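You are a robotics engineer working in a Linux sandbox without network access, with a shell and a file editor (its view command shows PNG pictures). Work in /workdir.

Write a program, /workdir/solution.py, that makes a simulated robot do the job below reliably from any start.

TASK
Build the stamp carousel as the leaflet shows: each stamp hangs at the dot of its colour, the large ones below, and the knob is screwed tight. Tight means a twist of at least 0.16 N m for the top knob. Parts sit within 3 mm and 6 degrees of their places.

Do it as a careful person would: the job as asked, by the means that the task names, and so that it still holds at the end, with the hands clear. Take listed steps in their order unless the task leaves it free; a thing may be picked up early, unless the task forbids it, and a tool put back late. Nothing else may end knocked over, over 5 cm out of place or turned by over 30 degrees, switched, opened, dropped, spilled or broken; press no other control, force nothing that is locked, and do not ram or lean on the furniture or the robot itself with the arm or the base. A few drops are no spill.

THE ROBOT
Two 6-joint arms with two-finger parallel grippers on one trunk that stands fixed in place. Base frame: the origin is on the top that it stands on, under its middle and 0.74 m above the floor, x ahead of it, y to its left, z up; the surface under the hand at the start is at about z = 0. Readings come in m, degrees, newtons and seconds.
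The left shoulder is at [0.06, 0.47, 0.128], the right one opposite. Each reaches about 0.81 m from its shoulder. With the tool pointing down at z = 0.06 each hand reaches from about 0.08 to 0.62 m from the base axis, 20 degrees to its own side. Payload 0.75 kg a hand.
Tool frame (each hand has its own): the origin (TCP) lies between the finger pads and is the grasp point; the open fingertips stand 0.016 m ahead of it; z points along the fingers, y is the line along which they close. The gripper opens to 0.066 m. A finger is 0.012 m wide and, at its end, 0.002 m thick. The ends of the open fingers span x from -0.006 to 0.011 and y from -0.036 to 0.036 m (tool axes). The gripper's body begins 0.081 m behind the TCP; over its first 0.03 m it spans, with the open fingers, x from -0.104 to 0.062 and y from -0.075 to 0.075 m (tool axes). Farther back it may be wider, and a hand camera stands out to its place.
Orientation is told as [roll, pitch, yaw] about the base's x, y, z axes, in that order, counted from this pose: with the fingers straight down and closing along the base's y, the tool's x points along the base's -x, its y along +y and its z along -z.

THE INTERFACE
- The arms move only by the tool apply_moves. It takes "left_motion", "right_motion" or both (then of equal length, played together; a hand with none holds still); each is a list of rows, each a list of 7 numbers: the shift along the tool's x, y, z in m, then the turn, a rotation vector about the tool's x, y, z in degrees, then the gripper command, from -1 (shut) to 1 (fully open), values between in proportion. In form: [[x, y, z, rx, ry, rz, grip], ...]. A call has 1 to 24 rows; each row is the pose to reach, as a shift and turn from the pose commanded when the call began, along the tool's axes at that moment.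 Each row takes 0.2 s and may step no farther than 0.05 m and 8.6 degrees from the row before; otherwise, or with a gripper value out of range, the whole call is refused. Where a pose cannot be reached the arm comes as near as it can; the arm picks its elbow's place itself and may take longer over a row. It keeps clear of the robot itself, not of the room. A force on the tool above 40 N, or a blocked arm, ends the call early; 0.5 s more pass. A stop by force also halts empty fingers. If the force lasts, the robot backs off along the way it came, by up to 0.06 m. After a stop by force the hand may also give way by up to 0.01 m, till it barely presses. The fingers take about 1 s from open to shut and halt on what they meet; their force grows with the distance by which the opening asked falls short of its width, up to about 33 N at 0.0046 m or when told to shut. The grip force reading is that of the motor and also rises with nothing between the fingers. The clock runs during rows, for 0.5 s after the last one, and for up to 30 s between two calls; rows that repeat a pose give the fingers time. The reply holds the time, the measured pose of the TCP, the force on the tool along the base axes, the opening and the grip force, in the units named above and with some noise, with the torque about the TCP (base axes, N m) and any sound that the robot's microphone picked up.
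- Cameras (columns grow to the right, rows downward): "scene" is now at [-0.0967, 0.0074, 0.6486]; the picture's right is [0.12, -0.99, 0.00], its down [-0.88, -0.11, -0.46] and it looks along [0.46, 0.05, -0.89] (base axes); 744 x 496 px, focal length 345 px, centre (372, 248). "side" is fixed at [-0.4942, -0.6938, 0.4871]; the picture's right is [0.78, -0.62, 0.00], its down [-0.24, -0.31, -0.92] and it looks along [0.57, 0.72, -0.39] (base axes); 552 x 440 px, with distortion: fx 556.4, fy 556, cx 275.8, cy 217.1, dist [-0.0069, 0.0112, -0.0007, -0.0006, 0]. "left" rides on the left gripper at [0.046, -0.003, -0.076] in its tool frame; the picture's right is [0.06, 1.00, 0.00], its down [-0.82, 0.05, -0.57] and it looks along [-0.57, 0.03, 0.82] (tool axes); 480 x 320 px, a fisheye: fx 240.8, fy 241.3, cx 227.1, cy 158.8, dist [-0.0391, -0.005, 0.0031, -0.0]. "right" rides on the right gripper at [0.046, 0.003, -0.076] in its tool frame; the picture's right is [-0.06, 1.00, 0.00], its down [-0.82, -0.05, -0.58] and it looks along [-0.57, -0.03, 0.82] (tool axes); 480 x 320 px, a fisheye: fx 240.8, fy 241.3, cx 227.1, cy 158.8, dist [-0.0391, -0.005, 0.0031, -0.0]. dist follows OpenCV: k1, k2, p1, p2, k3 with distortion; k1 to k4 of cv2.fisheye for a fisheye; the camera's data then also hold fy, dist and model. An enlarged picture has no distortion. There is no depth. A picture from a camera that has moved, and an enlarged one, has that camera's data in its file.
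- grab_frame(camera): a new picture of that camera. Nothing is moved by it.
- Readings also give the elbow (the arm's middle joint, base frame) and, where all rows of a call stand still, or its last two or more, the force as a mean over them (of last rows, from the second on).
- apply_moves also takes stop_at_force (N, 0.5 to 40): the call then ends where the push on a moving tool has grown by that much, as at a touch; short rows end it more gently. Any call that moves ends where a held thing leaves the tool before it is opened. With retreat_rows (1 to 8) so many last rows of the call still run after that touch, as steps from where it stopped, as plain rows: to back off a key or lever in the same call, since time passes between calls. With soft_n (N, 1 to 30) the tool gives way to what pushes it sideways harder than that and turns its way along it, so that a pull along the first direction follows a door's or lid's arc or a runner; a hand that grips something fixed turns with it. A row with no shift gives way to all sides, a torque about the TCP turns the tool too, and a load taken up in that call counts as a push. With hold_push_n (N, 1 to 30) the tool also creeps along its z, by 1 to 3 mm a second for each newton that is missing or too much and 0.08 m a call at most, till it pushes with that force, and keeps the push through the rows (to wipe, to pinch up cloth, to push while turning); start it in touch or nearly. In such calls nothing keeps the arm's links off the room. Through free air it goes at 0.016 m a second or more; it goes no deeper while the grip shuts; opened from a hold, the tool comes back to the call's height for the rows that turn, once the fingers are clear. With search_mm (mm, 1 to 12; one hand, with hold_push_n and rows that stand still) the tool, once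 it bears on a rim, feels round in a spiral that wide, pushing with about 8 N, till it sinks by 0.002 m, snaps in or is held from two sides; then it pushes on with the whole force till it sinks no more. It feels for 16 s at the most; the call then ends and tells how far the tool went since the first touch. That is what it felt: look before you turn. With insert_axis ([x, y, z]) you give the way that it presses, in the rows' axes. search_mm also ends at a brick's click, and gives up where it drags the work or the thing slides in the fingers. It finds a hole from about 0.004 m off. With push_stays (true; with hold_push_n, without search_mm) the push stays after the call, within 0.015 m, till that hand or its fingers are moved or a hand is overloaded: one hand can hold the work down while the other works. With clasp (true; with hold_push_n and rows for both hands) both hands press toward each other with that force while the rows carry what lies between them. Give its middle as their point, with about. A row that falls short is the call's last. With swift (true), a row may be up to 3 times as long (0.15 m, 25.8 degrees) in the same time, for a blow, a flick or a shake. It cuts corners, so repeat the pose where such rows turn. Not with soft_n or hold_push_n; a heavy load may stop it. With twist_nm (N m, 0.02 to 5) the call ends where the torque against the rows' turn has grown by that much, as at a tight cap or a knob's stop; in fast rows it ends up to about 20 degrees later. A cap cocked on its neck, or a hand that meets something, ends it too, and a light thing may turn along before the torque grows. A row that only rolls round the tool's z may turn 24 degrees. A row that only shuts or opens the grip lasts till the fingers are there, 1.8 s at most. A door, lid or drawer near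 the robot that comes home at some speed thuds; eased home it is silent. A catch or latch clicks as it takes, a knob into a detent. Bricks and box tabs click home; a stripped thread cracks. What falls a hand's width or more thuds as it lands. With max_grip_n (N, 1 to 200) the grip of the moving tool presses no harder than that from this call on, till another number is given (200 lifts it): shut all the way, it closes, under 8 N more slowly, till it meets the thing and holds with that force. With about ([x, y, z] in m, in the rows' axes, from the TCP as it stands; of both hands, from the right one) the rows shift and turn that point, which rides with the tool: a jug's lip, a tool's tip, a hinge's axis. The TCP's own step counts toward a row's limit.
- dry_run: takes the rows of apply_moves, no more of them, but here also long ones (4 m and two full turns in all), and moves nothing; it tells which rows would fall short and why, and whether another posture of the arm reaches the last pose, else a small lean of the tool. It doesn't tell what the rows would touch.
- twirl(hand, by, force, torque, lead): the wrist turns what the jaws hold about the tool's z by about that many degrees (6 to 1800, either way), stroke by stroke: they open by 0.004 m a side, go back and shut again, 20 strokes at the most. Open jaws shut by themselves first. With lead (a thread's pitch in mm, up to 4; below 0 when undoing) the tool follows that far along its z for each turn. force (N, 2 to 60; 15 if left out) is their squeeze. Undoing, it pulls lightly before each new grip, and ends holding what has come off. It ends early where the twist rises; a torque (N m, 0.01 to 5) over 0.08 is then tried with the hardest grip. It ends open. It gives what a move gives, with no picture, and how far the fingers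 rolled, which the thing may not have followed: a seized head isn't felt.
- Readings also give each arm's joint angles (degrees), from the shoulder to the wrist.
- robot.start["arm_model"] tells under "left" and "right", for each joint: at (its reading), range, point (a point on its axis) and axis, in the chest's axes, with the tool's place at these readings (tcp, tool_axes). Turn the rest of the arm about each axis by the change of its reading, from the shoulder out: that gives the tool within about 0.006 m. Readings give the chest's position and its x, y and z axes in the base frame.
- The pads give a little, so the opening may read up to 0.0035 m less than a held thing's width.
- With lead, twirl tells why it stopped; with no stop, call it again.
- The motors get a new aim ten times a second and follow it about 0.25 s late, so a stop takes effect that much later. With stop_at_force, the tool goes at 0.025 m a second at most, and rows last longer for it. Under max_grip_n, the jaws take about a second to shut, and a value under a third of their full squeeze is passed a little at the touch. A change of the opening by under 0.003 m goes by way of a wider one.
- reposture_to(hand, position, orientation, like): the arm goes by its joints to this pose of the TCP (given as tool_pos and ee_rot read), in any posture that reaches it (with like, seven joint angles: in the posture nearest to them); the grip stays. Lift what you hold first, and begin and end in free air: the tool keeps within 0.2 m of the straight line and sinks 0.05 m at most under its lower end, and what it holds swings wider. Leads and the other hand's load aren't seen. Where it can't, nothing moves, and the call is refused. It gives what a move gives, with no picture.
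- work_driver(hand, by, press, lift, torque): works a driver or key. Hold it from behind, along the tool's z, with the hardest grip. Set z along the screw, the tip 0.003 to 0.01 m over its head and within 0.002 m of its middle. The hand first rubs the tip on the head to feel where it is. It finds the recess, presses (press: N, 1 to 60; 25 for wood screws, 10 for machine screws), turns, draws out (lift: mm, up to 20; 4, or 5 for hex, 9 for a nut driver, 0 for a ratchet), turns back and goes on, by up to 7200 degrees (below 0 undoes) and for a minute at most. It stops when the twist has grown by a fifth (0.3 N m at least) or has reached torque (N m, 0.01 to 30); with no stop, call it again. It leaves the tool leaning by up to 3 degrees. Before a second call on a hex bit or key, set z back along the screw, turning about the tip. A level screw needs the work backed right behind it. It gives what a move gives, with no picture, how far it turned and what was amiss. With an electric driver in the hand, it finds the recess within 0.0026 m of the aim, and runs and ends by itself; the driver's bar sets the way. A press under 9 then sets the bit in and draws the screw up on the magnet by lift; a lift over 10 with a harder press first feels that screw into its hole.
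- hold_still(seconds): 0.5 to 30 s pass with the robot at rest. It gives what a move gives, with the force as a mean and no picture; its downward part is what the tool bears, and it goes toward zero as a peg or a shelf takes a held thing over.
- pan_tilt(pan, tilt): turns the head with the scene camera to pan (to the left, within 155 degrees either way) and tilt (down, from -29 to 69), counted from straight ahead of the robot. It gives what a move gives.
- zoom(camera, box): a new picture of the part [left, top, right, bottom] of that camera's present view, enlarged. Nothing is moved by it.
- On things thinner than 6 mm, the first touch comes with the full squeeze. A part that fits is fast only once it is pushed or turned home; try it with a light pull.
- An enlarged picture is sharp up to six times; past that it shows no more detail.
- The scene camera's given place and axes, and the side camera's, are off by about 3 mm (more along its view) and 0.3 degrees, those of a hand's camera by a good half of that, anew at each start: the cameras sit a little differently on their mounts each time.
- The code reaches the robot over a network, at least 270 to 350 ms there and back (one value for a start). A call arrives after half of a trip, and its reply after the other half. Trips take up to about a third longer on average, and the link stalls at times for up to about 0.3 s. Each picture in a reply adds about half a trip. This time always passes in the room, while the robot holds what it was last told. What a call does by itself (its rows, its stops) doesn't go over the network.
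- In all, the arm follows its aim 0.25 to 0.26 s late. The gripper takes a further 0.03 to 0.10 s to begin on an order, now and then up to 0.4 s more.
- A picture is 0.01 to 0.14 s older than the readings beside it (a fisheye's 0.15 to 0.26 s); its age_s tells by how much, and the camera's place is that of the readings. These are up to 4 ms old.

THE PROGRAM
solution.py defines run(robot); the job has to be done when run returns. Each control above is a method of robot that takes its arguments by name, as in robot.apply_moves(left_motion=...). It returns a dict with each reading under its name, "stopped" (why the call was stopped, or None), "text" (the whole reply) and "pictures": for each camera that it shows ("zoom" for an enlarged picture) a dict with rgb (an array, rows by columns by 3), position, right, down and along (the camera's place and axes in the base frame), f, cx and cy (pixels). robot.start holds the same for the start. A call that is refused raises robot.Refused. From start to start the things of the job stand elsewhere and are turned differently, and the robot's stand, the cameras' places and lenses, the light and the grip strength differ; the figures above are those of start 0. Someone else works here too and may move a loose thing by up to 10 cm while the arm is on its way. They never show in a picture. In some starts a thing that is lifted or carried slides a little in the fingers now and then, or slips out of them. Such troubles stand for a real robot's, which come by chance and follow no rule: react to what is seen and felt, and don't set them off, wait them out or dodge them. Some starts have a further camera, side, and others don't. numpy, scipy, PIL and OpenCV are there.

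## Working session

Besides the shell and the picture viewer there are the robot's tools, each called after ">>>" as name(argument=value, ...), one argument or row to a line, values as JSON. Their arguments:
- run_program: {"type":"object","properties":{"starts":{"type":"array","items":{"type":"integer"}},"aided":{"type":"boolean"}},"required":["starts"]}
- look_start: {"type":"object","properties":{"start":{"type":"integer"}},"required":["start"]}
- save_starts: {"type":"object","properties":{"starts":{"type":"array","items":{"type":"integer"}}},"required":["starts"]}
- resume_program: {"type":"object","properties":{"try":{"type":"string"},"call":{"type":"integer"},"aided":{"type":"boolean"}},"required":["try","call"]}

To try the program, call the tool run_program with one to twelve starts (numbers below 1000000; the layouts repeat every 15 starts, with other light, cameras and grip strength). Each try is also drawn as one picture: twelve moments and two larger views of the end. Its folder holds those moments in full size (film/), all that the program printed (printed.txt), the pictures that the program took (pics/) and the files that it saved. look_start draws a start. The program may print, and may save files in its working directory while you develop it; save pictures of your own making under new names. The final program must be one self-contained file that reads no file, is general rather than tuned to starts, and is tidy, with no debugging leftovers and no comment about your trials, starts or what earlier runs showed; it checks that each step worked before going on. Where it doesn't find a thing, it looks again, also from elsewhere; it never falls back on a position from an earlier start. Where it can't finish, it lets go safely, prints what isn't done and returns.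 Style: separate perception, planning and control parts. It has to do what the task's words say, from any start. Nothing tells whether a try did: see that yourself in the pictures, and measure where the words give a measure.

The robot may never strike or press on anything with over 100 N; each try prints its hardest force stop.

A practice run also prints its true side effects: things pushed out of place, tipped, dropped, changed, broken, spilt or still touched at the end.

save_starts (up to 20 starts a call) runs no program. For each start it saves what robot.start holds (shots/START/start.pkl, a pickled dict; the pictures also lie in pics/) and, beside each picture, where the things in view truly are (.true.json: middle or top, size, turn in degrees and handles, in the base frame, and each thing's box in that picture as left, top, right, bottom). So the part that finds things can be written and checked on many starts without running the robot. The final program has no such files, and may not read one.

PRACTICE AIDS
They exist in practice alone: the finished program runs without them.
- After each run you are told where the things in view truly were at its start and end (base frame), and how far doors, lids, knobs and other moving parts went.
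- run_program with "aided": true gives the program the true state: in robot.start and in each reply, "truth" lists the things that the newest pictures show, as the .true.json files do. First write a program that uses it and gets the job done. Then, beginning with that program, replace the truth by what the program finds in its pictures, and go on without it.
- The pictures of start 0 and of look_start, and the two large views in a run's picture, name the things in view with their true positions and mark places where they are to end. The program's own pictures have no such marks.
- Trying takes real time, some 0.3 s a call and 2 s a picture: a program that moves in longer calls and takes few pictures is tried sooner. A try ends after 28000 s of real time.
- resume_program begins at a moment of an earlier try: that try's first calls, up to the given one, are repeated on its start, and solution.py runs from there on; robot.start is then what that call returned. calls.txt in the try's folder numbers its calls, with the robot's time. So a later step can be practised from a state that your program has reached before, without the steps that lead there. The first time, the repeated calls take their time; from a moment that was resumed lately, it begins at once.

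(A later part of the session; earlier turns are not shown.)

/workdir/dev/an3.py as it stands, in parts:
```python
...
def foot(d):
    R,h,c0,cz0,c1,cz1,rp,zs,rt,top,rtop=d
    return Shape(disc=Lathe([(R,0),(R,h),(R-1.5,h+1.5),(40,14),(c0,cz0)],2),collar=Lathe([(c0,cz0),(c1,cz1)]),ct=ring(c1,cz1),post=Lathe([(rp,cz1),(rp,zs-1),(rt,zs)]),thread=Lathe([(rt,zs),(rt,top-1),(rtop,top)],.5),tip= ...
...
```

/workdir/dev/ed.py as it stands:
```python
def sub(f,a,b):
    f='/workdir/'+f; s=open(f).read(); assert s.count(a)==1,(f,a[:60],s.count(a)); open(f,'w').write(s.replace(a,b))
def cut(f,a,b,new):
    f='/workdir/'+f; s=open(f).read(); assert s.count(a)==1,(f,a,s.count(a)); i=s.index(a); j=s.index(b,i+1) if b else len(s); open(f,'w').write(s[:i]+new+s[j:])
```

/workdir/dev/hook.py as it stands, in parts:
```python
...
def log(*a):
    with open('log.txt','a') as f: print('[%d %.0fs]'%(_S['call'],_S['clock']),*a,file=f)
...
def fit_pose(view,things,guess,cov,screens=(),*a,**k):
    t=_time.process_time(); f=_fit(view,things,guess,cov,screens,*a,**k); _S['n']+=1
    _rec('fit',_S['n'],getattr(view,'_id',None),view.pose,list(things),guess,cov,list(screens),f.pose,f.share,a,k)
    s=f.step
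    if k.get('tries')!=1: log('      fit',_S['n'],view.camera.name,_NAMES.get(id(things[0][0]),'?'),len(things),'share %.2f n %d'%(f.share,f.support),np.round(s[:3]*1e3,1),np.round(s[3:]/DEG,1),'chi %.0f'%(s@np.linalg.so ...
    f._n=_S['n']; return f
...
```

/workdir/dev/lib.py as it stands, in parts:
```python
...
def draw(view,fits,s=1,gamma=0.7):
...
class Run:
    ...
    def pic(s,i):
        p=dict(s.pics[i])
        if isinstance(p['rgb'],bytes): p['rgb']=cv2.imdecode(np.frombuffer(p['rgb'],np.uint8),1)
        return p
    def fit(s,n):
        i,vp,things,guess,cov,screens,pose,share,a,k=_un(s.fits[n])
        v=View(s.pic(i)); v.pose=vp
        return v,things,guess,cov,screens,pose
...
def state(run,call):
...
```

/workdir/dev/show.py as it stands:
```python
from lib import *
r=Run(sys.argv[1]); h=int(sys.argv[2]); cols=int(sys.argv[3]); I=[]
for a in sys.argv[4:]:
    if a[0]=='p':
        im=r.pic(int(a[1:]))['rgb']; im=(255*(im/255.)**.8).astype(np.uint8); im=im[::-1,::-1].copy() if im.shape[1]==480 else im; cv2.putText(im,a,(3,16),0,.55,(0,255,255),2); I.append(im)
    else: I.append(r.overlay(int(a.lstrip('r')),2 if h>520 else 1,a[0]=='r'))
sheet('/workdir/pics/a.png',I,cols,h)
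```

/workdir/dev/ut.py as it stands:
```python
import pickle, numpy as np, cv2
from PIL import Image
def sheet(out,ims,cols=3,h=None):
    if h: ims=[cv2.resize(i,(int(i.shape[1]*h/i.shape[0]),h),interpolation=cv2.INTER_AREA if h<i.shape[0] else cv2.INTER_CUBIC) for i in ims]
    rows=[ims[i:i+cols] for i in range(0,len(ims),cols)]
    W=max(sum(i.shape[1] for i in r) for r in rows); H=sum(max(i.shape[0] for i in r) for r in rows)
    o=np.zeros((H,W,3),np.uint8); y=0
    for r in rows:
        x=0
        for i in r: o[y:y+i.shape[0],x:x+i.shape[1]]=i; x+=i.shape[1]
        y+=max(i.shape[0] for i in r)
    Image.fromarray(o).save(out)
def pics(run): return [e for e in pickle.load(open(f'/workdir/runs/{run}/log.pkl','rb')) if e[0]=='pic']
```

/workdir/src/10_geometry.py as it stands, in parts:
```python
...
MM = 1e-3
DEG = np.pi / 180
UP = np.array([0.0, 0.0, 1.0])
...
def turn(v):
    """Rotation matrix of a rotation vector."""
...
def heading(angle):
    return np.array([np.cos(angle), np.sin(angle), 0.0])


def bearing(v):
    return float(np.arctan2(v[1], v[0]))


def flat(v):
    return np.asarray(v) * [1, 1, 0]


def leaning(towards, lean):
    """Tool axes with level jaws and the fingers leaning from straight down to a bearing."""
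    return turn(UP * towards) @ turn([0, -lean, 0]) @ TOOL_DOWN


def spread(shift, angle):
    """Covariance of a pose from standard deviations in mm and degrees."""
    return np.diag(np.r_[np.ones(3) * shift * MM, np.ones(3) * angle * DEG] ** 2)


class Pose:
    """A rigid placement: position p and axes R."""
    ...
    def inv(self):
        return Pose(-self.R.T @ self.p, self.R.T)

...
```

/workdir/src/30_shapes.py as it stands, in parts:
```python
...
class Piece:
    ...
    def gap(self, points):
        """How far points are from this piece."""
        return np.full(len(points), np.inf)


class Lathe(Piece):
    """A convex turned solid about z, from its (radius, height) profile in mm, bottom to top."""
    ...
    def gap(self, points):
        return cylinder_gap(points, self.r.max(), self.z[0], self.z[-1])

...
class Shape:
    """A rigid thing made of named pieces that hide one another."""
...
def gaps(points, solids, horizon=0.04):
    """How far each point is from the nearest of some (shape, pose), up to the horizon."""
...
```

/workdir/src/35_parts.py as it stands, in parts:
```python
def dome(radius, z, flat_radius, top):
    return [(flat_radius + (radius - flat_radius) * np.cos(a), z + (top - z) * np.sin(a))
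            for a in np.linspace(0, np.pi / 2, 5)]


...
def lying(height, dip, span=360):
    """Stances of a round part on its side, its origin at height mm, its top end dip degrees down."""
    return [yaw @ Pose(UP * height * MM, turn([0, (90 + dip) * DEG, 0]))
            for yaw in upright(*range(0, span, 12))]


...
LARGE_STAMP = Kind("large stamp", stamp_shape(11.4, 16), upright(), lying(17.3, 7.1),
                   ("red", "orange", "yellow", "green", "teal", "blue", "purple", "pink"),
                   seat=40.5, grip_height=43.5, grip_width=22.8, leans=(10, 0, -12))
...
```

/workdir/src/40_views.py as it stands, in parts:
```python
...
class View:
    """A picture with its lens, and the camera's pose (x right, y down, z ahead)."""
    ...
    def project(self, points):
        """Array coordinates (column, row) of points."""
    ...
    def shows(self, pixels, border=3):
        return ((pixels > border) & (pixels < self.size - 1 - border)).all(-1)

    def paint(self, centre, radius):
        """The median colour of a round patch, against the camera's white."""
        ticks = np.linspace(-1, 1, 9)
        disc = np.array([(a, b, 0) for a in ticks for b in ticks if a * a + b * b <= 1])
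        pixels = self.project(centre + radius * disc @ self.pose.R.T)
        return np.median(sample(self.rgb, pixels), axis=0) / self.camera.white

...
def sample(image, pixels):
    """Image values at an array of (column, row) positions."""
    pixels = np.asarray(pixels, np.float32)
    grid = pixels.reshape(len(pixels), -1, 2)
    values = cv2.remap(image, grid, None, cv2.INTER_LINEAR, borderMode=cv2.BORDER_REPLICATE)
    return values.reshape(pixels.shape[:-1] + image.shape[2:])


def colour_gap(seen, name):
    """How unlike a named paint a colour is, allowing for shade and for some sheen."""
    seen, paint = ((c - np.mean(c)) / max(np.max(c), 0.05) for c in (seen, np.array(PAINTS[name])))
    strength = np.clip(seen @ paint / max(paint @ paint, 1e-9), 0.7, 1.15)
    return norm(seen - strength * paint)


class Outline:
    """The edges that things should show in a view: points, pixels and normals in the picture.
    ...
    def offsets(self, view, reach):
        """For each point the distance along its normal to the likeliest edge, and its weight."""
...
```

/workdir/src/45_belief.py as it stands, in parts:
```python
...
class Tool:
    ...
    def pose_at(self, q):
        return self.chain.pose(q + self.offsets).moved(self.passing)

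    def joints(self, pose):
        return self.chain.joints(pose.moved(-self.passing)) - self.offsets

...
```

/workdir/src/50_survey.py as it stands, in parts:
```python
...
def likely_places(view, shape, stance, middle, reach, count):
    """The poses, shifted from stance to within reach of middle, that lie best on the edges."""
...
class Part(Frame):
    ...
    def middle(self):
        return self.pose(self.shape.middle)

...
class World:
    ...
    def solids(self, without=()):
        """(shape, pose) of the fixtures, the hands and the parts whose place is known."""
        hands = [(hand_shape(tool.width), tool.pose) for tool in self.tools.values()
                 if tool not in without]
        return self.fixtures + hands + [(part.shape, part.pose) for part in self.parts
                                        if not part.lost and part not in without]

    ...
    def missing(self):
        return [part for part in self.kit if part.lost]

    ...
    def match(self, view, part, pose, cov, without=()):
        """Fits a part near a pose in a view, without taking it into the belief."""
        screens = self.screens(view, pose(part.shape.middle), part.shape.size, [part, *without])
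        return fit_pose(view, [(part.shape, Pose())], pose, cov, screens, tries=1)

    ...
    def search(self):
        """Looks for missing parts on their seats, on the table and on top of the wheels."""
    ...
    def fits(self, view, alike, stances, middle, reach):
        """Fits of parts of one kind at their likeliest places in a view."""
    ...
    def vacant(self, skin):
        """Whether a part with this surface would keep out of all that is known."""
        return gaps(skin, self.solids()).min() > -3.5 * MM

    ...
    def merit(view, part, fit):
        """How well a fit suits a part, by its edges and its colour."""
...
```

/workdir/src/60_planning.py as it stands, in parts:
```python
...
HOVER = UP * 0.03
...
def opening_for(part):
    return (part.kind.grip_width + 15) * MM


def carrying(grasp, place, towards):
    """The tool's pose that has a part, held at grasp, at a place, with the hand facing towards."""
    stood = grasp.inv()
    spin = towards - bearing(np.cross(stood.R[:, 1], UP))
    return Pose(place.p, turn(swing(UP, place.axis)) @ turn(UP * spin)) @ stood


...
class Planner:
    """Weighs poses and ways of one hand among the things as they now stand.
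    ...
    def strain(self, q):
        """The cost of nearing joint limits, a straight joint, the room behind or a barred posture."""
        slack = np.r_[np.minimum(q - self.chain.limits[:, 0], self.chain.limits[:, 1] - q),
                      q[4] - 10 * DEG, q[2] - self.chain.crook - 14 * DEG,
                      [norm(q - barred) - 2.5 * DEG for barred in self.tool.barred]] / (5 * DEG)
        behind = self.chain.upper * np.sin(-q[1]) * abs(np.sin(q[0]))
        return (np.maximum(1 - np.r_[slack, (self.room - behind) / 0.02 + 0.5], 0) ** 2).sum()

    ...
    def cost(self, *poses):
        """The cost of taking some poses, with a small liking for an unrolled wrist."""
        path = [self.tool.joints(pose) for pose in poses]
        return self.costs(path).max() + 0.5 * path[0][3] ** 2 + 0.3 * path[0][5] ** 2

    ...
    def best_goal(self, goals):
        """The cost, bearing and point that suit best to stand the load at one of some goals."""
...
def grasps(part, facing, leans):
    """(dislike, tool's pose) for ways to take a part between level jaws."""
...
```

```bash
cd /workdir/dev; cat > t7.py <<'E'
from lib import *
import time
def why(P,pose):
    q=P.tool.joints(pose); pts=P.tool.pose_at(q)(P.skin)
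    g=[(gaps(pts,[s]).min(),np.round(s[1].p*1e3)) for s in P.solids]; g=min(g,key=lambda x:x[0])
    read=P.chain.pose(q)(P.hand)-flat(P.chain.shoulder)
    return 'q %s strain %.1f gap %.1f %s z %.1f own %.0f'%(np.round(q/DEG),P.strain(q),g[0]*1e3,g[1],pts[:,2].min()*1e3,P.BASE.gap(read).min()*1e3)
if __name__=='__main__':
  for n,c,nm in (('017_start16',161,'pink large'),('017_start28',284,'red large'),('017_start32',438,'white small')):
    j=state(n,c); w=j.world; part=[p for p in w.kit if p.name.startswith(nm)][0]
    part.local=part.local+UP*((25.3 if 'large' in nm else 18.5)*MM-part.pose.p[2]); print(n,part.pose.p,part.pose.axis)
    for hand in ('right',):
        P=Planner(w,hand,opening_for(part),ignoring=[part,*w.tools.values()],margin=.008)
        for d,pose in grasps(part,0,()):
            P2=Planner(w,hand,opening_for(part),part,pose.inv()@part.pose,list(w.tools.values()))
            g=P2.best_goal(j.handler.spots)
            print(hand,'lean %.0f'%(180-pose.tilt/DEG),'cost %.1f'%P.cost(pose,pose+HOVER),why(P,pose),'| on %.1f'%g[0],why(P2,carrying(P2.grasp,Pose(g[2]),g[1])))
E
python3 t7.py
```

```text
017_start16 [ 0.14 -0.23  0.03] [ 0.92 -0.38 -0.14]
right lean 52 cost 26.4 q [  32.   17.  128.   39.   75. -149.] strain 0.0 gap -3.9 [ 200. -282.    8.] z 11.4 own 88 | on 0.0 q [ 63.  22. 107.  12.  95.  17.] strain 0.0 gap 19.4 [150. -70.  41.] z 8.0 own 138
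right lean 42 cost 32.0 q [  36.   10.  130.   35.   68. -143.] strain 0.0 gap -5.8 [ 200. -282.    8.] z 11.7 own 85 | on 0.1 q [ 62.  28. 102.  13. 103.  16.] strain 0.0 gap 9.9 [ 201. -164.    8.] z 8.0 own 138
right lean 34 cost 24.2 q [  40.    6.  132.   31.   63. -137.] strain 0.0 gap -4.0 [ 200. -282.    8.] z 12.1 own 83 | on 0.2 q [137.  21. 123. -29.  94. -15.] strain 0.0 gap 13.9 [   5. -219.    8.] z 2.3 own 78
right lean 26 cost 34.6 q [  45.    2.  134.   26.   58. -129.] strain 0.0 gap -6.5 [ 200. -282.    8.] z 12.6 own 82 | on 177.1 q [ 88.  25. 124.  -2. 101.   2.] strain 0.0 gap -6.3 [   5. -219.    8.] z -17.2 own 23
right lean 52 cost 40.3 q [ 32.  18. 128.  38.  75.  30.] strain 0.0 gap -7.1 [ 200. -282.    8.] z 1.3 own 89 | on 2.0 q [  44.    7.  130.   38.   74. -140.] strain 0.0 gap 15.7 [ 200. -282.    8.] z 8.0 own 92
right lean 42 cost 21.9 q [ 36.  11. 130.  35.  68.  36.] strain 0.0 gap -3.8 [ 200. -282.    8.] z 11.5 own 86 | on 2.3 q [  51.   22.  113.   28.   93. -153.] strain 0.0 gap 9.6 [ 201. -164.    8.] z 8.0 own 129
right lean 34 cost 31.8 q [ 39.   7. 132.  31.  63.  42.] strain 0.0 gap -6.2 [ 200. -282.    8.] z 11.9 own 84 | on 2.6 q [144.  17. 130. -36.  90. 162.] strain 0.0 gap 19.3 [   4. -337.    8.] z 8.0 own 67
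right lean 26 cost 28.3 q [ 44.   3. 134.  26.  58.  50.] strain 0.0 gap -5.4 [ 200. -282.    8.] z 12.5 own 82 | on 2.7 q [138.  26. 121. -31. 100. 167.] strain 0.0 gap 14.5 [   5. -219.    8.] z 8.0 own 79
017_start28 [ 0.13 -0.17  0.03] [-0.89 -0.43 -0.15]
right lean 52 cost 35.0 q [119.   8. 144. -66.  55. 150.] strain 0.0 gap -6.4 [   5. -170.    8.] z 10.9 own 67 | on 0.0 q [ 67.  23. 104.   9.  95.  10.] strain 0.0 gap 23.9 [136.   6.  70.] z 8.0 own 152
right lean 42 cost 29.8 q [113.   2. 143. -58.  47. 136.] strain 0.0 gap -5.3 [  71. -228.    8.] z 11.2 own 71 | on 0.0 q [ 66.  30.  99.  10. 103.  10.] strain 0.0 gap 16.8 [136.   6.  70.] z 8.0 own 151
right lean 34 cost 20.1 q [107.  -1. 142. -49.  42. 123.] strain 0.0 gap -2.9 [  71. -228.    8.] z 11.6 own 77 | on 0.1 q [ 60.  34.  99.  18. 106.  16.] strain 0.0 gap 15.3 [298. -14.   0.] z 0.6 own 146
right lean 26 cost 24.9 q [102.  -3. 140. -37.  39. 107.] strain 0.0 gap -4.3 [  71. -228.    8.] z 12.1 own 86 | on 212.5 q [ 82.  47.  79. -30. 117. -24.] strain 0.0 gap -6.3 [136.   6.   0.] z -18.8 own 217
right lean 52 cost 30.5 q [120.   9. 144. -66.  55. -29.] strain 0.0 gap -5.8 [   5. -170.    8.] z 0.8 own 66 | on 1.9 q [  41.   17.  114.   45.   73. -133.] strain 0.0 gap 12.4 [298. -14.   0.] z 8.0 own 175
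right lean 42 cost 39.3 q [114.   3. 144. -58.  47. -43.] strain 0.0 gap -7.7 [   5. -170.    8.] z 11.0 own 70 | on 2.2 q [  58.   18.  120.   49.   79. -142.] strain 0.0 gap 22.7 [136.   6.  70.] z 8.0 own 142
right lean 34 cost 27.7 q [109.  -1. 142. -49.  42. -56.] strain 0.0 gap -5.2 [  71. -228.    8.] z 11.4 own 75 | on 2.3 q [  56.   23.  119.   52.   84. -146.] strain 0.0 gap 21.7 [136.   6.  70.] z 8.0 own 143
right lean 26 cost 25.0 q [103.  -3. 141. -37.  39. -71.] strain 0.0 gap -4.5 [  71. -228.    8.] z 12.0 own 83 | on 2.5 q [  54.   28.  117.   55.   90. -149.] strain 0.0 gap 21.7 [136.   6.  70.] z 8.0 own 144
017_start32 [ 0.15 -0.16  0.02] [ 0.83  0.56 -0.05]
right lean 52 cost 35.7 q [  59.   42.   80.   21.  104. -159.] strain 0.0 gap -6.6 [213. -75.  41.] z 8.8 own 240 | on 0.2 q [ 52.  13. 117.  26.  81.  28.] strain 0.0 gap 23.9 [ 172. -105.   41.] z 8.0 own 132
right lean 42 cost 32.6 q [  60.   35.   87.   18.   94. -159.] strain 0.0 gap -5.5 [213. -75.  41.] z 9.1 own 240 | on 0.0 q [104.  17. 118.   1.  94.  -1.] strain 0.0 gap 40.0 [0. 0. 0.] z 8.0 own 86
right lean 34 cost 29.4 q [  61.   30.   93.   16.   86. -158.] strain 0.0 gap -5.2 [ 172. -105.   41.] z 9.4 own 230 | on 0.0 q [104.  23. 114.   1.  99.  -1.] strain 0.0 gap 36.6 [0. 0. 0.] z 8.0 own 86
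right lean 26 cost 43.8 q [  63.   25.   98.   14.   78. -157.] strain 0.0 gap -5.4 [213. -75.  41.] z 10.0 own 213 | on 7.5 q [109.  22. 125.   1.  98.  -1.] strain 0.0 gap 40.0 [0. 0. 0.] z -3.9 own 28
right lean 52 cost 117.8 q [ 59.  43.  79.  21. 104.  20.] strain 0.0 gap -19.4 [286. -30.   0.] z -1.3 own 240 | on 1.1 q [ 69. -31. 163. -60.  21.  84.] strain 0.0 gap 40.0 [0. 0. 0.] z 8.0 own 20
right lean 42 cost 102.1 q [60. 36. 86. 18. 94. 21.] strain 0.0 gap -17.6 [286. -30.   0.] z 8.9 own 240 | on 2.0 q [126.  15. 120. -43.  77. 139.] strain 0.0 gap 40.0 [0. 0. 0.] z 8.0 own 140
right lean 34 cost 38.1 q [61. 31. 92. 16. 86. 21.] strain 0.0 gap -4.9 [192. -34. 120.] z 9.3 own 239 | on 2.2 q [125.  25. 109. -39.  90. 146.] strain 0.0 gap 40.0 [0. 0. 0.] z 8.0 own 162
right lean 26 cost 30.5 q [63. 26. 97. 13. 78. 23.] strain 0.0 gap -5.1 [ 172. -105.   41.] z 9.9 own 228 | on 2.3 q [121.  34.  98. -34. 104. 151.] strain 0.0 gap 26.0 [0. 0. 0.] z 8.0 own 185
```

```bash
cd /workdir/dev; cat > t8.py <<'E'
from lib import *
import time
rng=np.random.default_rng(0)
def fam(part,w):
    ax=part.pose.axis; big='large' in part.name; L=(52,42,34,26,13,0,-13,-26,-34,-42)
    def across(h,width,leans,rolls=(0,),clear=15,depth=12):
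        return [((width+clear)*MM,Pose(part.pose(UP*h*MM)-R@(np.array([3,0,depth])*MM),R)) for l in leans for r in rolls for f in (1,-1) for R in [turn(ax*r*DEG)@leaning(bearing(-f*ax),f*l*DEG)]]
    gw=part.kind.grip_width
    return dict(F1=across(43.5,gw,(52,42,34)),F1t=across(43.5,gw,(52,42,34),clear=9),F2=across(43.5,gw,L),F3=across(43.5,gw,L,(15,-15)),
      F4=[(.066,Pose(part.middle-R@(np.array([3,0,12])*MM),R)) for s in (1,-1) for l in (50,35,20,0,-20,-35,-50) for R in [leaning(bearing(ax)+s*np.pi/2,l*DEG)]],
      F5=across(7,32 if big else 20,L+(-52,)),F6=across(24,8,(20,0,-20),(0,20,-20,40,-40),12,10))
for n,c,nm in (('017_start28',284,'red large'),('017_start32',438,'white small')):
    j=state(n,c); w=j.world; part=[p for p in w.kit if p.name.startswith(nm)][0]
    if 'small' in nm:
        for s in w.small_wheel.stamps:
            if s.loose and s is not part: s.lost=True
    for zone in ('board','foot'):
        res=[]
        while len(res)<40:
            st=part.kind.toppled[rng.integers(30)]
            p=np.array([rng.uniform(0,.2),rng.uniform(-.34,-.16),.008]) if zone=='board' else flat(w.foot.pose.p)+rng.uniform(.072,.13)*heading(rng.uniform(-2.6,-.6))
            part.local=st+(p-flat(st(part.shape.middle)))
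            if gaps(part.skin,w.solids([part])).min()<0: continue
            ok={}
            for k,G in fam(part,w).items():
                P=Planner(w,'right',G[0][0],ignoring=[part,*w.tools.values()],margin=.008)
                ok[k]=min(P.cost(g,g+HOVER) for _,g in G)<8
                if k in('F2','F4','F5','F6'): ok[k+'b']=min(P.cost(g,g+g.axis*-.03) for _,g in G)<8
            res.append(ok)
        u=lambda *ks: np.mean([any(r[k] for k in ks) for r in res])
        print(nm,zone,{k:u(k) for k in res[0]},'2+4',u('F2','F4'),'2+5',u('F2','F5'),'2+6',u('F2','F6'),'2+4b',u('F2','F2b','F4','F4b'),'1+6b',u('F1','F6','F6b'),'all',u(*res[0]))
E
time python3 t8.py | sed 's/np.float64//g'
```

```text
red large board {'F1': (0.525), 'F1t': (0.5), 'F2': (0.875), 'F2b': (0.875), 'F3': (0.925), 'F4': (0.85), 'F4b': (0.85), 'F5': (0.8), 'F5b': (0.8), 'F6': (0.975), 'F6b': (0.975)} 2+4 0.95 2+5 0.975 2+6 0.975 2+4b 0.95 1+6b 0.975 all 1.0
red large foot {'F1': (0.25), 'F1t': (0.25), 'F2': (0.5), 'F2b': (0.55), 'F3': (0.6), 'F4': (0.475), 'F4b': (0.55), 'F5': (0.475), 'F5b': (0.525), 'F6': (0.8), 'F6b': (0.85)} 2+4 0.825 2+5 0.65 2+6 0.825 2+4b 0.9 1+6b 0.85 all 0.95
white small board {'F1': (0.6), 'F1t': (0.6), 'F2': (1.0), 'F2b': (1.0), 'F3': (1.0), 'F4': (0.975), 'F4b': (0.975), 'F5': (0.975), 'F5b': (0.975), 'F6': (1.0), 'F6b': (1.0)} 2+4 1.0 2+5 1.0 2+6 1.0 2+4b 1.0 1+6b 1.0 all 1.0
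white small foot {'F1': (0.225), 'F1t': (0.225), 'F2': (0.475), 'F2b': (0.6), 'F3': (0.25), 'F4': (0.4), 'F4b': (0.475), 'F5': (0.4), 'F5b': (0.525), 'F6': (0.575), 'F6b': (0.575)} 2+4 0.775 2+5 0.625 2+6 0.675 2+4b 0.9 1+6b 0.625 all 0.9
real	1m46.884s
user	1m46.667s
sys	0m0.192s
```

View /workdir/start0/pics/000_scene.png

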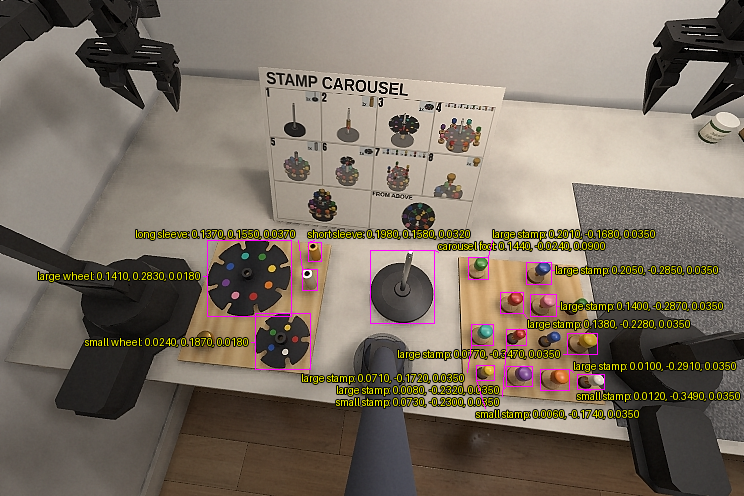

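```bash
cd /workdir/dev; grep -E "^\[(3[67][0-9]|38[0-9]) " ../runs/017_start18/log.txt | grep -E "==|LOSE|INJ" | cut -c1-150; ls -la ../runs/017_start18/rec.pkl; cat > t9.py <<'E'
from lib import *
import time
r=Run('017_start18'); cs=[e[1] for e in r.other if e[0]=='state']; c=max(x for x in cs if x<380); j=state(r,c); w=j.world; print(c,[p.name for p in w.missing])
part=w.missing[0]
T=[t for t in r.calls[380][2]['truth'] if 'small stamp' in t['name']]; print(T)
for k in (380,381,382,383):
    v=View(r.pic(k),w.overhead); v.pose=w.overhead.pose
    ax=v.pose.axis; print(k,r.kw[k])
    if not v.shows(v.project([.113,-.067,.01])): continue
    t=time.time(); pl=sorted([p for s in part.kind.toppled for p in likely_places(v,part.shape,s+UP*.004,np.array([.11,-.07,.004]),.04,3)],key=lambda p:-p[0])[:5]
    for s,p in pl:
        f=w.match(v,part,p,spread([1.5,1.5,2],[1.6,1.6,5])); print('  %.2f'%s,np.round(p(part.shape.middle)*1e3),round(bearing(p.axis)/DEG),'vac',w.vacant(p(part.shape.skin)),'share %.2f sup %.0f/%d merit %.2f'%(f.share,f.support,len(f.outline),w.merit(v,part,f)))
E
python3 t9.py; python3 show.py 017_start18 420 2 p380 p383
```

```text
[365 545s] == hang_next small wheel
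[374 559s]   >> INJECT red small stamp [123.9 -98.9 153.9] tilt 0.2 yaw -3.0
[376 563s]   LOSE red small stamp [131.5 -50.3 129.8] tilt 0.1 yaw -2.8 no truth
[377 565s] == recover
-rw-r--r-- 1 agent agent 274373752 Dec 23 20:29 ../runs/017_start18/rec.pkl
377 ['red small stamp']
[{'name': 'small stamp', 'centre': [0.019, -0.324, 0.035], 'size': [0.02, 0.02, 0.053], 'yaw': -84.0, 'tilt': 0, 'foot_top_z': [0.008, 0.061]}, {'name': 'small stamp', 'centre': [0.113, -0.067, 0.009], 'size': [0.02, 0.02, 0.053], 'yaw': -159.0, 'tilt': 92, 'foot_top_z': [-0.004, 0.023]}, {'name': 'small stamp', 'centre': [0.002, -0.149, 0.035], 'size': [0.02, 0.02, 0.053], 'yaw': -84.0, 'tilt': 0, 'foot_top_z': [0.008, 0.061]}]
380 {'camera': 'scene', 'box': [276, 188, 452, 305]}
  0.40 [112. -66.  13.] 120 vac True share 0.65 sup 98/151 merit 0.00
  0.31 [109. -69.  13.] 132 vac True share 0.31 sup 52/167 merit 0.00
  0.30 [120. -65.  13.] 96 vac False share 0.31 sup 35/114 merit 0.00
  0.29 [115. -64.  13.] 108 vac False share 0.35 sup 48/136 merit 0.00
  0.28 [138. -77.  13.] 84 vac True share 0.24 sup 28/120 merit 0.00
381 {'camera': 'scene', 'box': [192, 155, 566, 404]}
  0.25 [112. -66.  13.] 120 vac True share 0.60 sup 91/152 merit 0.00
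  0.22 [109. -69.  13.] 132 vac True share 0.43 sup 72/167 merit 0.00
  0.21 [120. -65.  13.] 96 vac False share 0.39 sup 46/117 merit 0.00
  0.20 [120. -40.  13.] 60 vac False share 0.13 sup 7/53 merit 0.00
  0.20 [132. -43.  13.] 96 vac False share 0.21 sup 3/14 merit 0.00
382 {'camera': 'scene', 'box': [324, 184, 448, 266]}
  0.57 [112. -66.  13.] 120 vac True share 0.66 sup 85/128 merit 0.00
  0.55 [ 92. -83.  13.] -144 vac True share 0.43 sup 26/61 merit 0.00
  0.54 [ 91. -80.  13.] -156 vac True share 0.45 sup 30/66 merit 0.00
  0.53 [ 95. -87.  13.] -132 vac True share 0.38 sup 22/58 merit 0.00
  0.52 [109. -41.  13.] 168 vac False share 0.00 sup 0/0 merit 0.00
383 {'camera': 'scene', 'box': [244, 175, 502, 348]}
  0.31 [112. -66.  13.] 120 vac True share 0.60 sup 90/151 merit 0.00
  0.26 [118. -65.  13.] 96 vac False share 0.25 sup 29/114 merit 0.00
  0.26 [109. -69.  13.] 132 vac True share 0.33 sup 56/168 merit 0.00
  0.25 [140. -77.  13.] 84 vac True share 0.27 sup 36/132 merit 0.00
  0.25 [115. -64.  13.] 108 vac False share 0.44 sup 58/133 merit 0.00
```

View /workdir/pics/a.png

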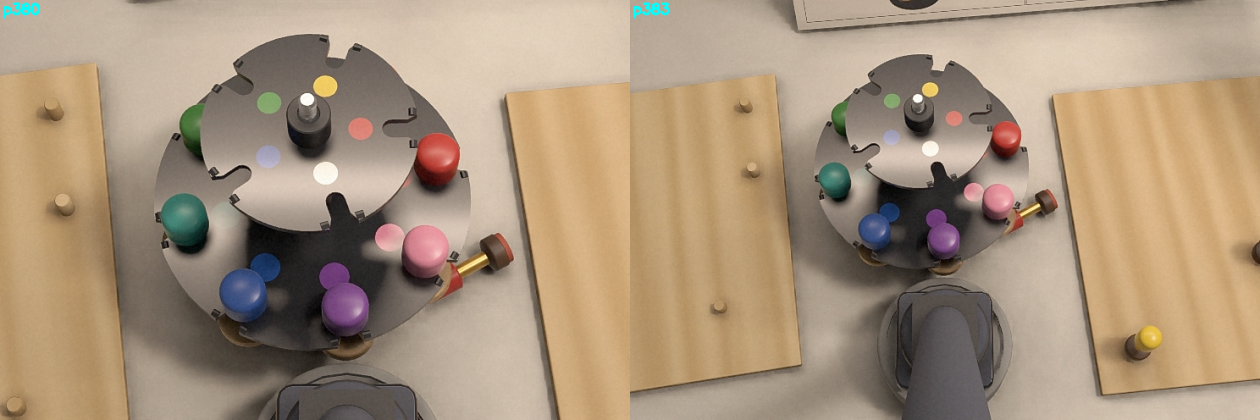

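```bash
cd /workdir/dev; cat > t9.py <<'E'
from lib import *
import time
r=Run('017_start18'); j=state(r,377); w=j.world
part=w.missing[0]; I=[]
for k in (380,381):
    v=View(r.pic(k),w.overhead); v.pose=w.overhead.pose
    s,p=sorted([p for s in part.kind.toppled for p in likely_places(v,part.shape,s+UP*.004,np.array([.11,-.07,.004]),.04,3)],key=lambda p:-p[0])[0]
    f=w.match(v,part,p,spread([1.5,1.5,2],[1.6,1.6,5])); sc=4 if k==380 else 8; im=draw(v,f,sc); u,vv=(v.project(p(part.shape.middle))*sc).astype(int); I.append(im[vv-250:vv+250,u-300:u+300])
sheet('/workdir/pics/a.png',I,2,500)
for k in sorted(x for x in r.kw if 377<x<440): print(k,r.kw[k]['camera'],end='; ')
E
python3 t9.py
```

```text
Traceback (most recent call last):
  File "/workdir/dev/t9.py", line 8, in <module>
    f=w.match(v,part,p,spread([1.5,1.5,2],[1.6,1.6,5])); sc=4 if k==380 else 8; im=draw(v,f,sc); u,vv=(v.project(p(part.shape.middle))*sc).astype(int); I.append(im[vv-250:vv+250,u-300:u+300])
                                                                                   ~~~~^^^^^^^^
  File "/workdir/dev/lib.py", line 12, in draw
    h=f.hits if isinstance(f,Fit) else np.ones(len(o))
      ^^^^^^
AttributeError: 'Fit' object has no attribute 'hits'
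```

View /workdir/pics/a.png

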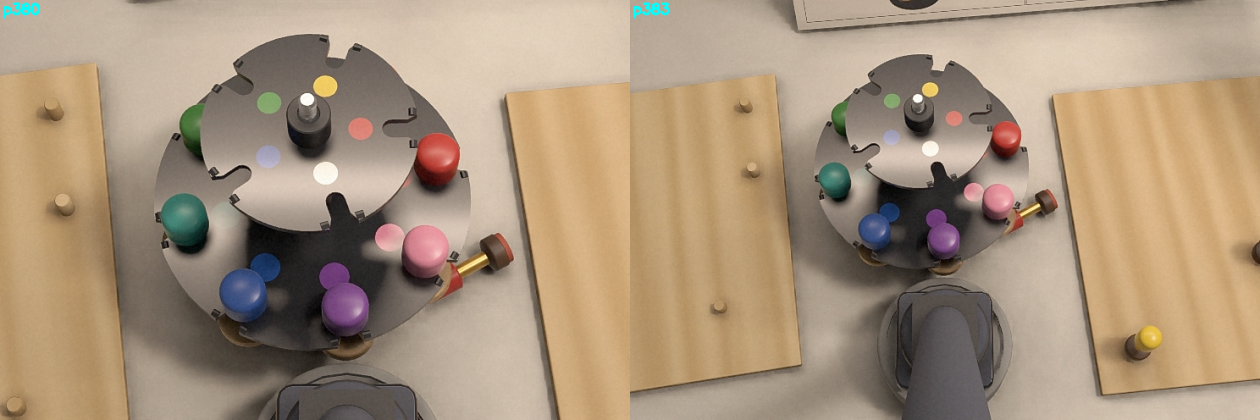

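```bash
cd /workdir/dev; python3 - <<'E'
from ed import *
sub('dev/lib.py',"h=f.hits if isinstance(f,Fit) else np.ones(len(o))","off,sure=o.offsets(view,2) if len(o) else (np.zeros(0),)*2; h=(abs(off)<1.3)*np.minimum(1,2*sure)")
E
python3 t9.py
```

```text
380 scene; 381 scene; 382 scene; 383 scene; 384 scene; 385 scene; 386 scene; 387 scene; 388 scene; 389 scene; 390 scene; 391 scene; 392 scene; 393 scene; 394 scene; 395 scene; 396 scene; 397 scene; 398 scene; 399 scene; 400 scene; 401 scene; 402 scene; 403 scene; 404 scene; 405 scene; 406 scene; 407 scene; 408 scene; 409 scene; 410 scene; 411 scene; 412 scene; 413 scene; 414 scene; 415 scene; 416 scene; 417 scene; 418 scene; 419 scene; 420 scene; 421 scene; 422 scene; 423 scene; 424 scene; 425 scene; 426 scene; 427 scene; 428 scene; 429 scene; 430 scene; 431 scene; 432 scene; 433 scene; 434 scene; 435 scene; 436 scene; 439 right; 
```

View /workdir/pics/a.png

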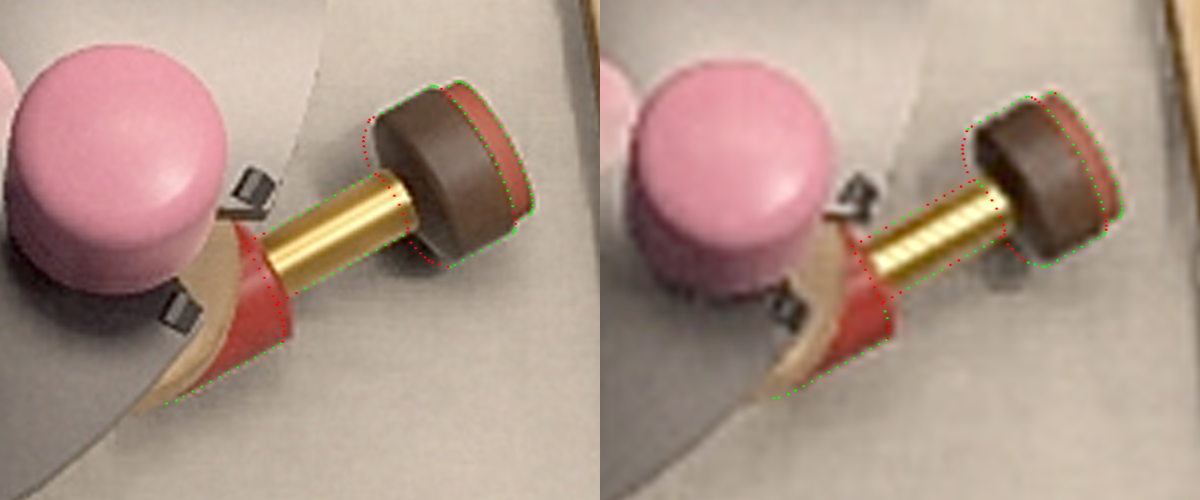

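```bash
cd /workdir/dev; cat > t10.py <<'E'
from lib import *
I=[];D=[]
for n in ('017_start16','017_start28','017_start32'):
    r=Run(n); L=open(r.dir+'/log.txt').read().split('\n')
    ks=[int(re.search(r'fit (\d+)',L[i-1])[1]) for i,l in enumerate(L) if re.search(r'seen .* stamp right .* tilt 9\d',l) and 'fit' in L[i-1]]
    print(n,ks,[l for l in L if 'fit %d '%ks[0] in l])
    v,things,guess,cov,screens,pose=r.fit(ks[0]); sh,loc=things[0]; P=pose@loc
    D.append((r.pic(r.fits[ks[0]][0]),v.pose.p,v.pose.R,P.p,P.R,'L' if sh is LARGE_STAMP.shape else 'S'))
    o=Outline(v,[(sh,P)],screens); im=draw(v,o,4); u,w=(v.project(P(sh.middle))*4).astype(int); h=int(np.ptp(o.pixels,axis=0).max()*2.4); I.append(im[max(w-h,0):w+h,max(u-h,0):u+h][::-1,::-1].copy())
pickle.dump(D,open('/tmp/lying.pkl','wb'))
sheet('/workdir/pics/a.png',I,3,480)
E
python3 t10.py
```

```text
017_start16 [241, 296, 351, 405, 461, 514] ['[165 274s]       fit 241 right LARGE_STAMP 1 share 0.66 n 173 [-3.   4.   2.8] [0.3 0.1 1.7] chi 2 0.1s']
017_start28 [433, 475, 517, 560, 603] ['[288 486s]       fit 433 right LARGE_STAMP 1 share 0.67 n 166 [-2.3  3.6  4.8] [ 0.8 -0.5 -2.6] chi 3 0.1s']
017_start32 [562, 600, 638, 676, 714, 752] ['[442 690s]       fit 562 right SMALL_STAMP 1 share 0.71 n 136 [-1.8  2.2  3.3] [-0.3  0.6  0.3] chi 1 0.1s']
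```

View /workdir/pics/a.png

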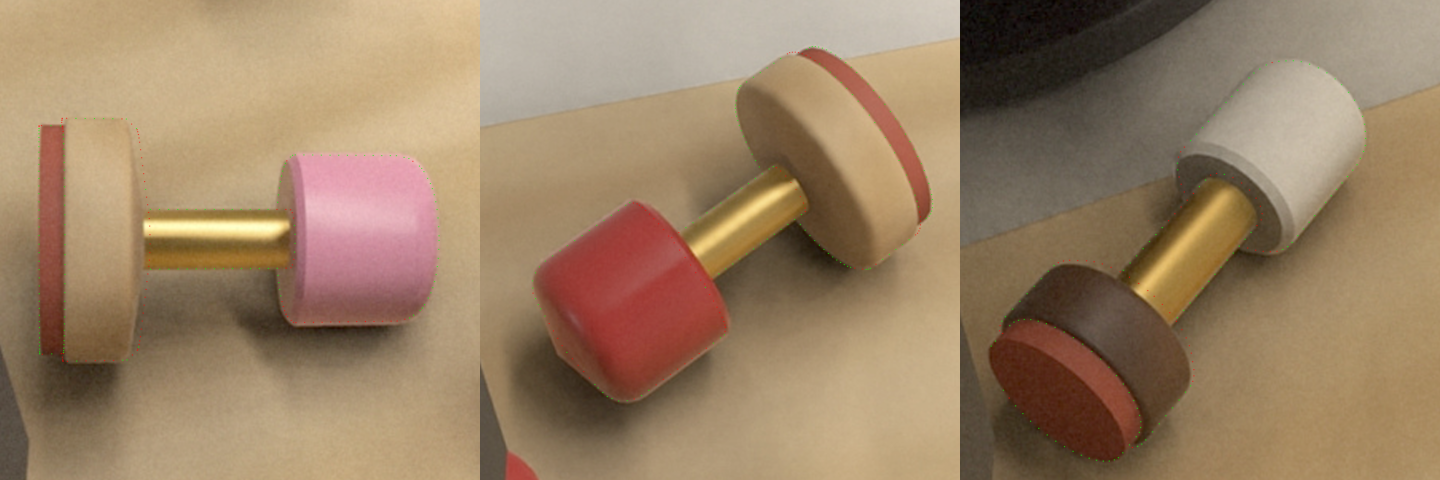

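```bash
cd /workdir/dev; cat > t11.py <<'E'
from lib import *
import random,time
random.seed(1)
C=[]
for n in ('017_start16','017_start28','017_start32','017_start29','017_start24'):
    r=Run(n); L=open(r.dir+'/log.txt').read()
    ks=[int(k) for k in re.findall(r'fit (\d+) right \w+_STAMP 1 share 0\.[6-9]',L)]+[int(k) for k in re.findall(r'stamp fit (\d+)',L)]
    F=[r.fit(k) for k in ks]; ly=[f for f in F if (f[5]@f[1][0][1]).tilt>1]; st=[f for f in F if (f[5]@f[1][0][1]).tilt<1]
    C+=[(f,1) for f in ly[:3]]+[(f,0) for f in random.sample(st,8)]
def shape(big,p):
    head=(11.4 if big else 8.4)+p['dh']; base=(16 if big else 10)+p['db']
    return Shape(head=Lathe([(head-p['ch'],p['hb']),(head,34),*dome(head,p['d0'],head-p['di'],p['d1']),(0.1,53)]),
      neck=Lathe([(4,p['cz']),(4,p['hb'])]),base=Lathe([(base,3),(base,p['bt']),(base-p['si'],p['sz']),(4,p['cz'])]),sole=Lathe([(base-1,0),(base-1,3)]))
def score(p,big):
    S=shape(big,p); out=[[],[]]
    for (v,things,guess,cov,screens,pose),ly in C:
        if (things[0][0] is LARGE_STAMP.shape)==big: out[ly].append(fit_pose(v,[(S,things[0][1])],pose,spread(.8,.8),screens,tries=1).share)
    return np.array([np.mean(o) for o in out])
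p0=dict(dh=0,db=0,ch=.5,hb=33.5,d0=48.2,di=4.2,d1=52.3,cz=14.2,bt=11.3,si=1.2,sz=12.6)
p1=dict(dh=.1,db=0,ch=1,hb=33,d0=48.2,di=4.2,d1=52.1,cz=14,bt=11,si=1,sz=12)
for big in (True,False):
    p=dict(p1); best=score(p,big); print(big,score(p0,big),best)
    for it in range(2):
      for k,st in dict(dh=.1,db=.15,ch=.3,hb=.3,d0=.6,di=.6,d1=.3,bt=.4,si=.4,sz=.3,cz=.4).items():
        for sg in (1,-1):
            q=dict(p); q[k]=round(q[k]+sg*st,2); s=score(q,big)
            if s@[2,1]>best@[2,1]+.002: p,best=q,s; break
    print(p,best)
E
time python3 t11.py
```

```text
True [0.89 0.67] [0.92 0.74]
{'dh': 0.2, 'db': 0, 'ch': 0.7, 'hb': 33, 'd0': 47.6, 'di': 4.2, 'd1': 52.1, 'cz': 13.6, 'bt': 11, 'si': 1.4, 'sz': 12} [0.93 0.83]
False [0.93 0.71] [0.93 0.7 ]
{'dh': 0.2, 'db': 0, 'ch': 0.7, 'hb': 32.7, 'd0': 47.6, 'di': 4.2, 'd1': 52.1, 'cz': 14, 'bt': 10.6, 'si': 1.4, 'sz': 11.7} [0.93 0.87]
real	0m56.137s
user	0m55.891s
sys	0m0.676s
```

```bash
cd /workdir/dev; mkdir -p ../old/src4; cp ../src/*.py ../old/src4/; cat > t12.py <<'E'
from lib import *
R={}
for d in sorted(glob.glob('/workdir/runs/016_*')):
    r=Run(d.split('/')[-1]); L=open(r.dir+'/log.txt').read()
    c=[e[1] for e in r.other if e[0]=='state'][0]; w=state(r,c).world
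    for nm,k in re.findall(r'found (.*) fit (\d+)',L):
        part=[p for p in w.kit if p.name==nm][0]
        if not part.colour: continue
        v,things,guess,cov,screens,pose=r.fit(int(k)); v.camera=w.overhead
        o=Outline(v,[(part.shape,pose)],screens)
        h=part.shape.middle[2] if 'tube' in part.shape.pieces else part.kind.grip_height*MM
        cen=pose(UP*h); rim=o.points[np.isin(o.names,('head','tube','cap'))]
        S=[v.paint(cen,.35*part.kind.grip_width*MM)]+[np.median(sample(v.rgb,v.project(cen+k*(rim-cen))),axis=0)/v.camera.white for k in (.5,.7)]
        R.setdefault(nm,[]).append([(colour_gap(s,part.colour),min([colour_gap(s,c) for c in part.kind.colours if c!=part.colour] or [1])-colour_gap(s,part.colour)) for s in S])
for k,v in sorted(R.items()):
    v=np.array(v); print('%-20s'%k,'worst gap',v[:,:,0].max(0),'least margin',v[:,:,1].min(0))
E
python3 t12.py
```

```text
blue large stamp     worst gap [0.03 0.01 0.04] least margin [0.28 0.3  0.28]
blue small stamp     worst gap [0.02 0.02 0.04] least margin [0.45 0.47 0.43]
green large stamp    worst gap [0.02 0.03 0.02] least margin [0.32 0.32 0.38]
green small stamp    worst gap [0.01 0.03 0.09] least margin [0.37 0.37 0.28]
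knob                 worst gap [0.04 0.04 0.04] least margin [0.96 0.96 0.96]
long sleeve          worst gap [0.02 0.01 0.03] least margin [0.98 0.99 0.97]
orange large stamp   worst gap [0.03 0.05 0.01] least margin [0.14 0.12 0.19]
pink large stamp     worst gap [0.08 0.08 0.02] least margin [0.13 0.12 0.17]
purple large stamp   worst gap [0.01 0.02 0.02] least margin [0.25 0.24 0.29]
red large stamp      worst gap [0.01 0.01 0.01] least margin [0.17 0.18 0.21]
red small stamp      worst gap [0.01 0.01 0.02] least margin [0.39 0.39 0.4 ]
short sleeve         worst gap [0.01 0.01 0.01] least margin [0.99 0.99 0.99]
teal large stamp     worst gap [0.02 0.03 0.01] least margin [0.27 0.25 0.31]
white small stamp    worst gap [0.03 0.02 0.03] least margin [0.3  0.3  0.29]
yellow large stamp   worst gap [0.02 0.01 0.02] least margin [0.16 0.18 0.2 ]
yellow small stamp   worst gap [0.02 0.02 0.01] least margin [0.37 0.37 0.41]
```

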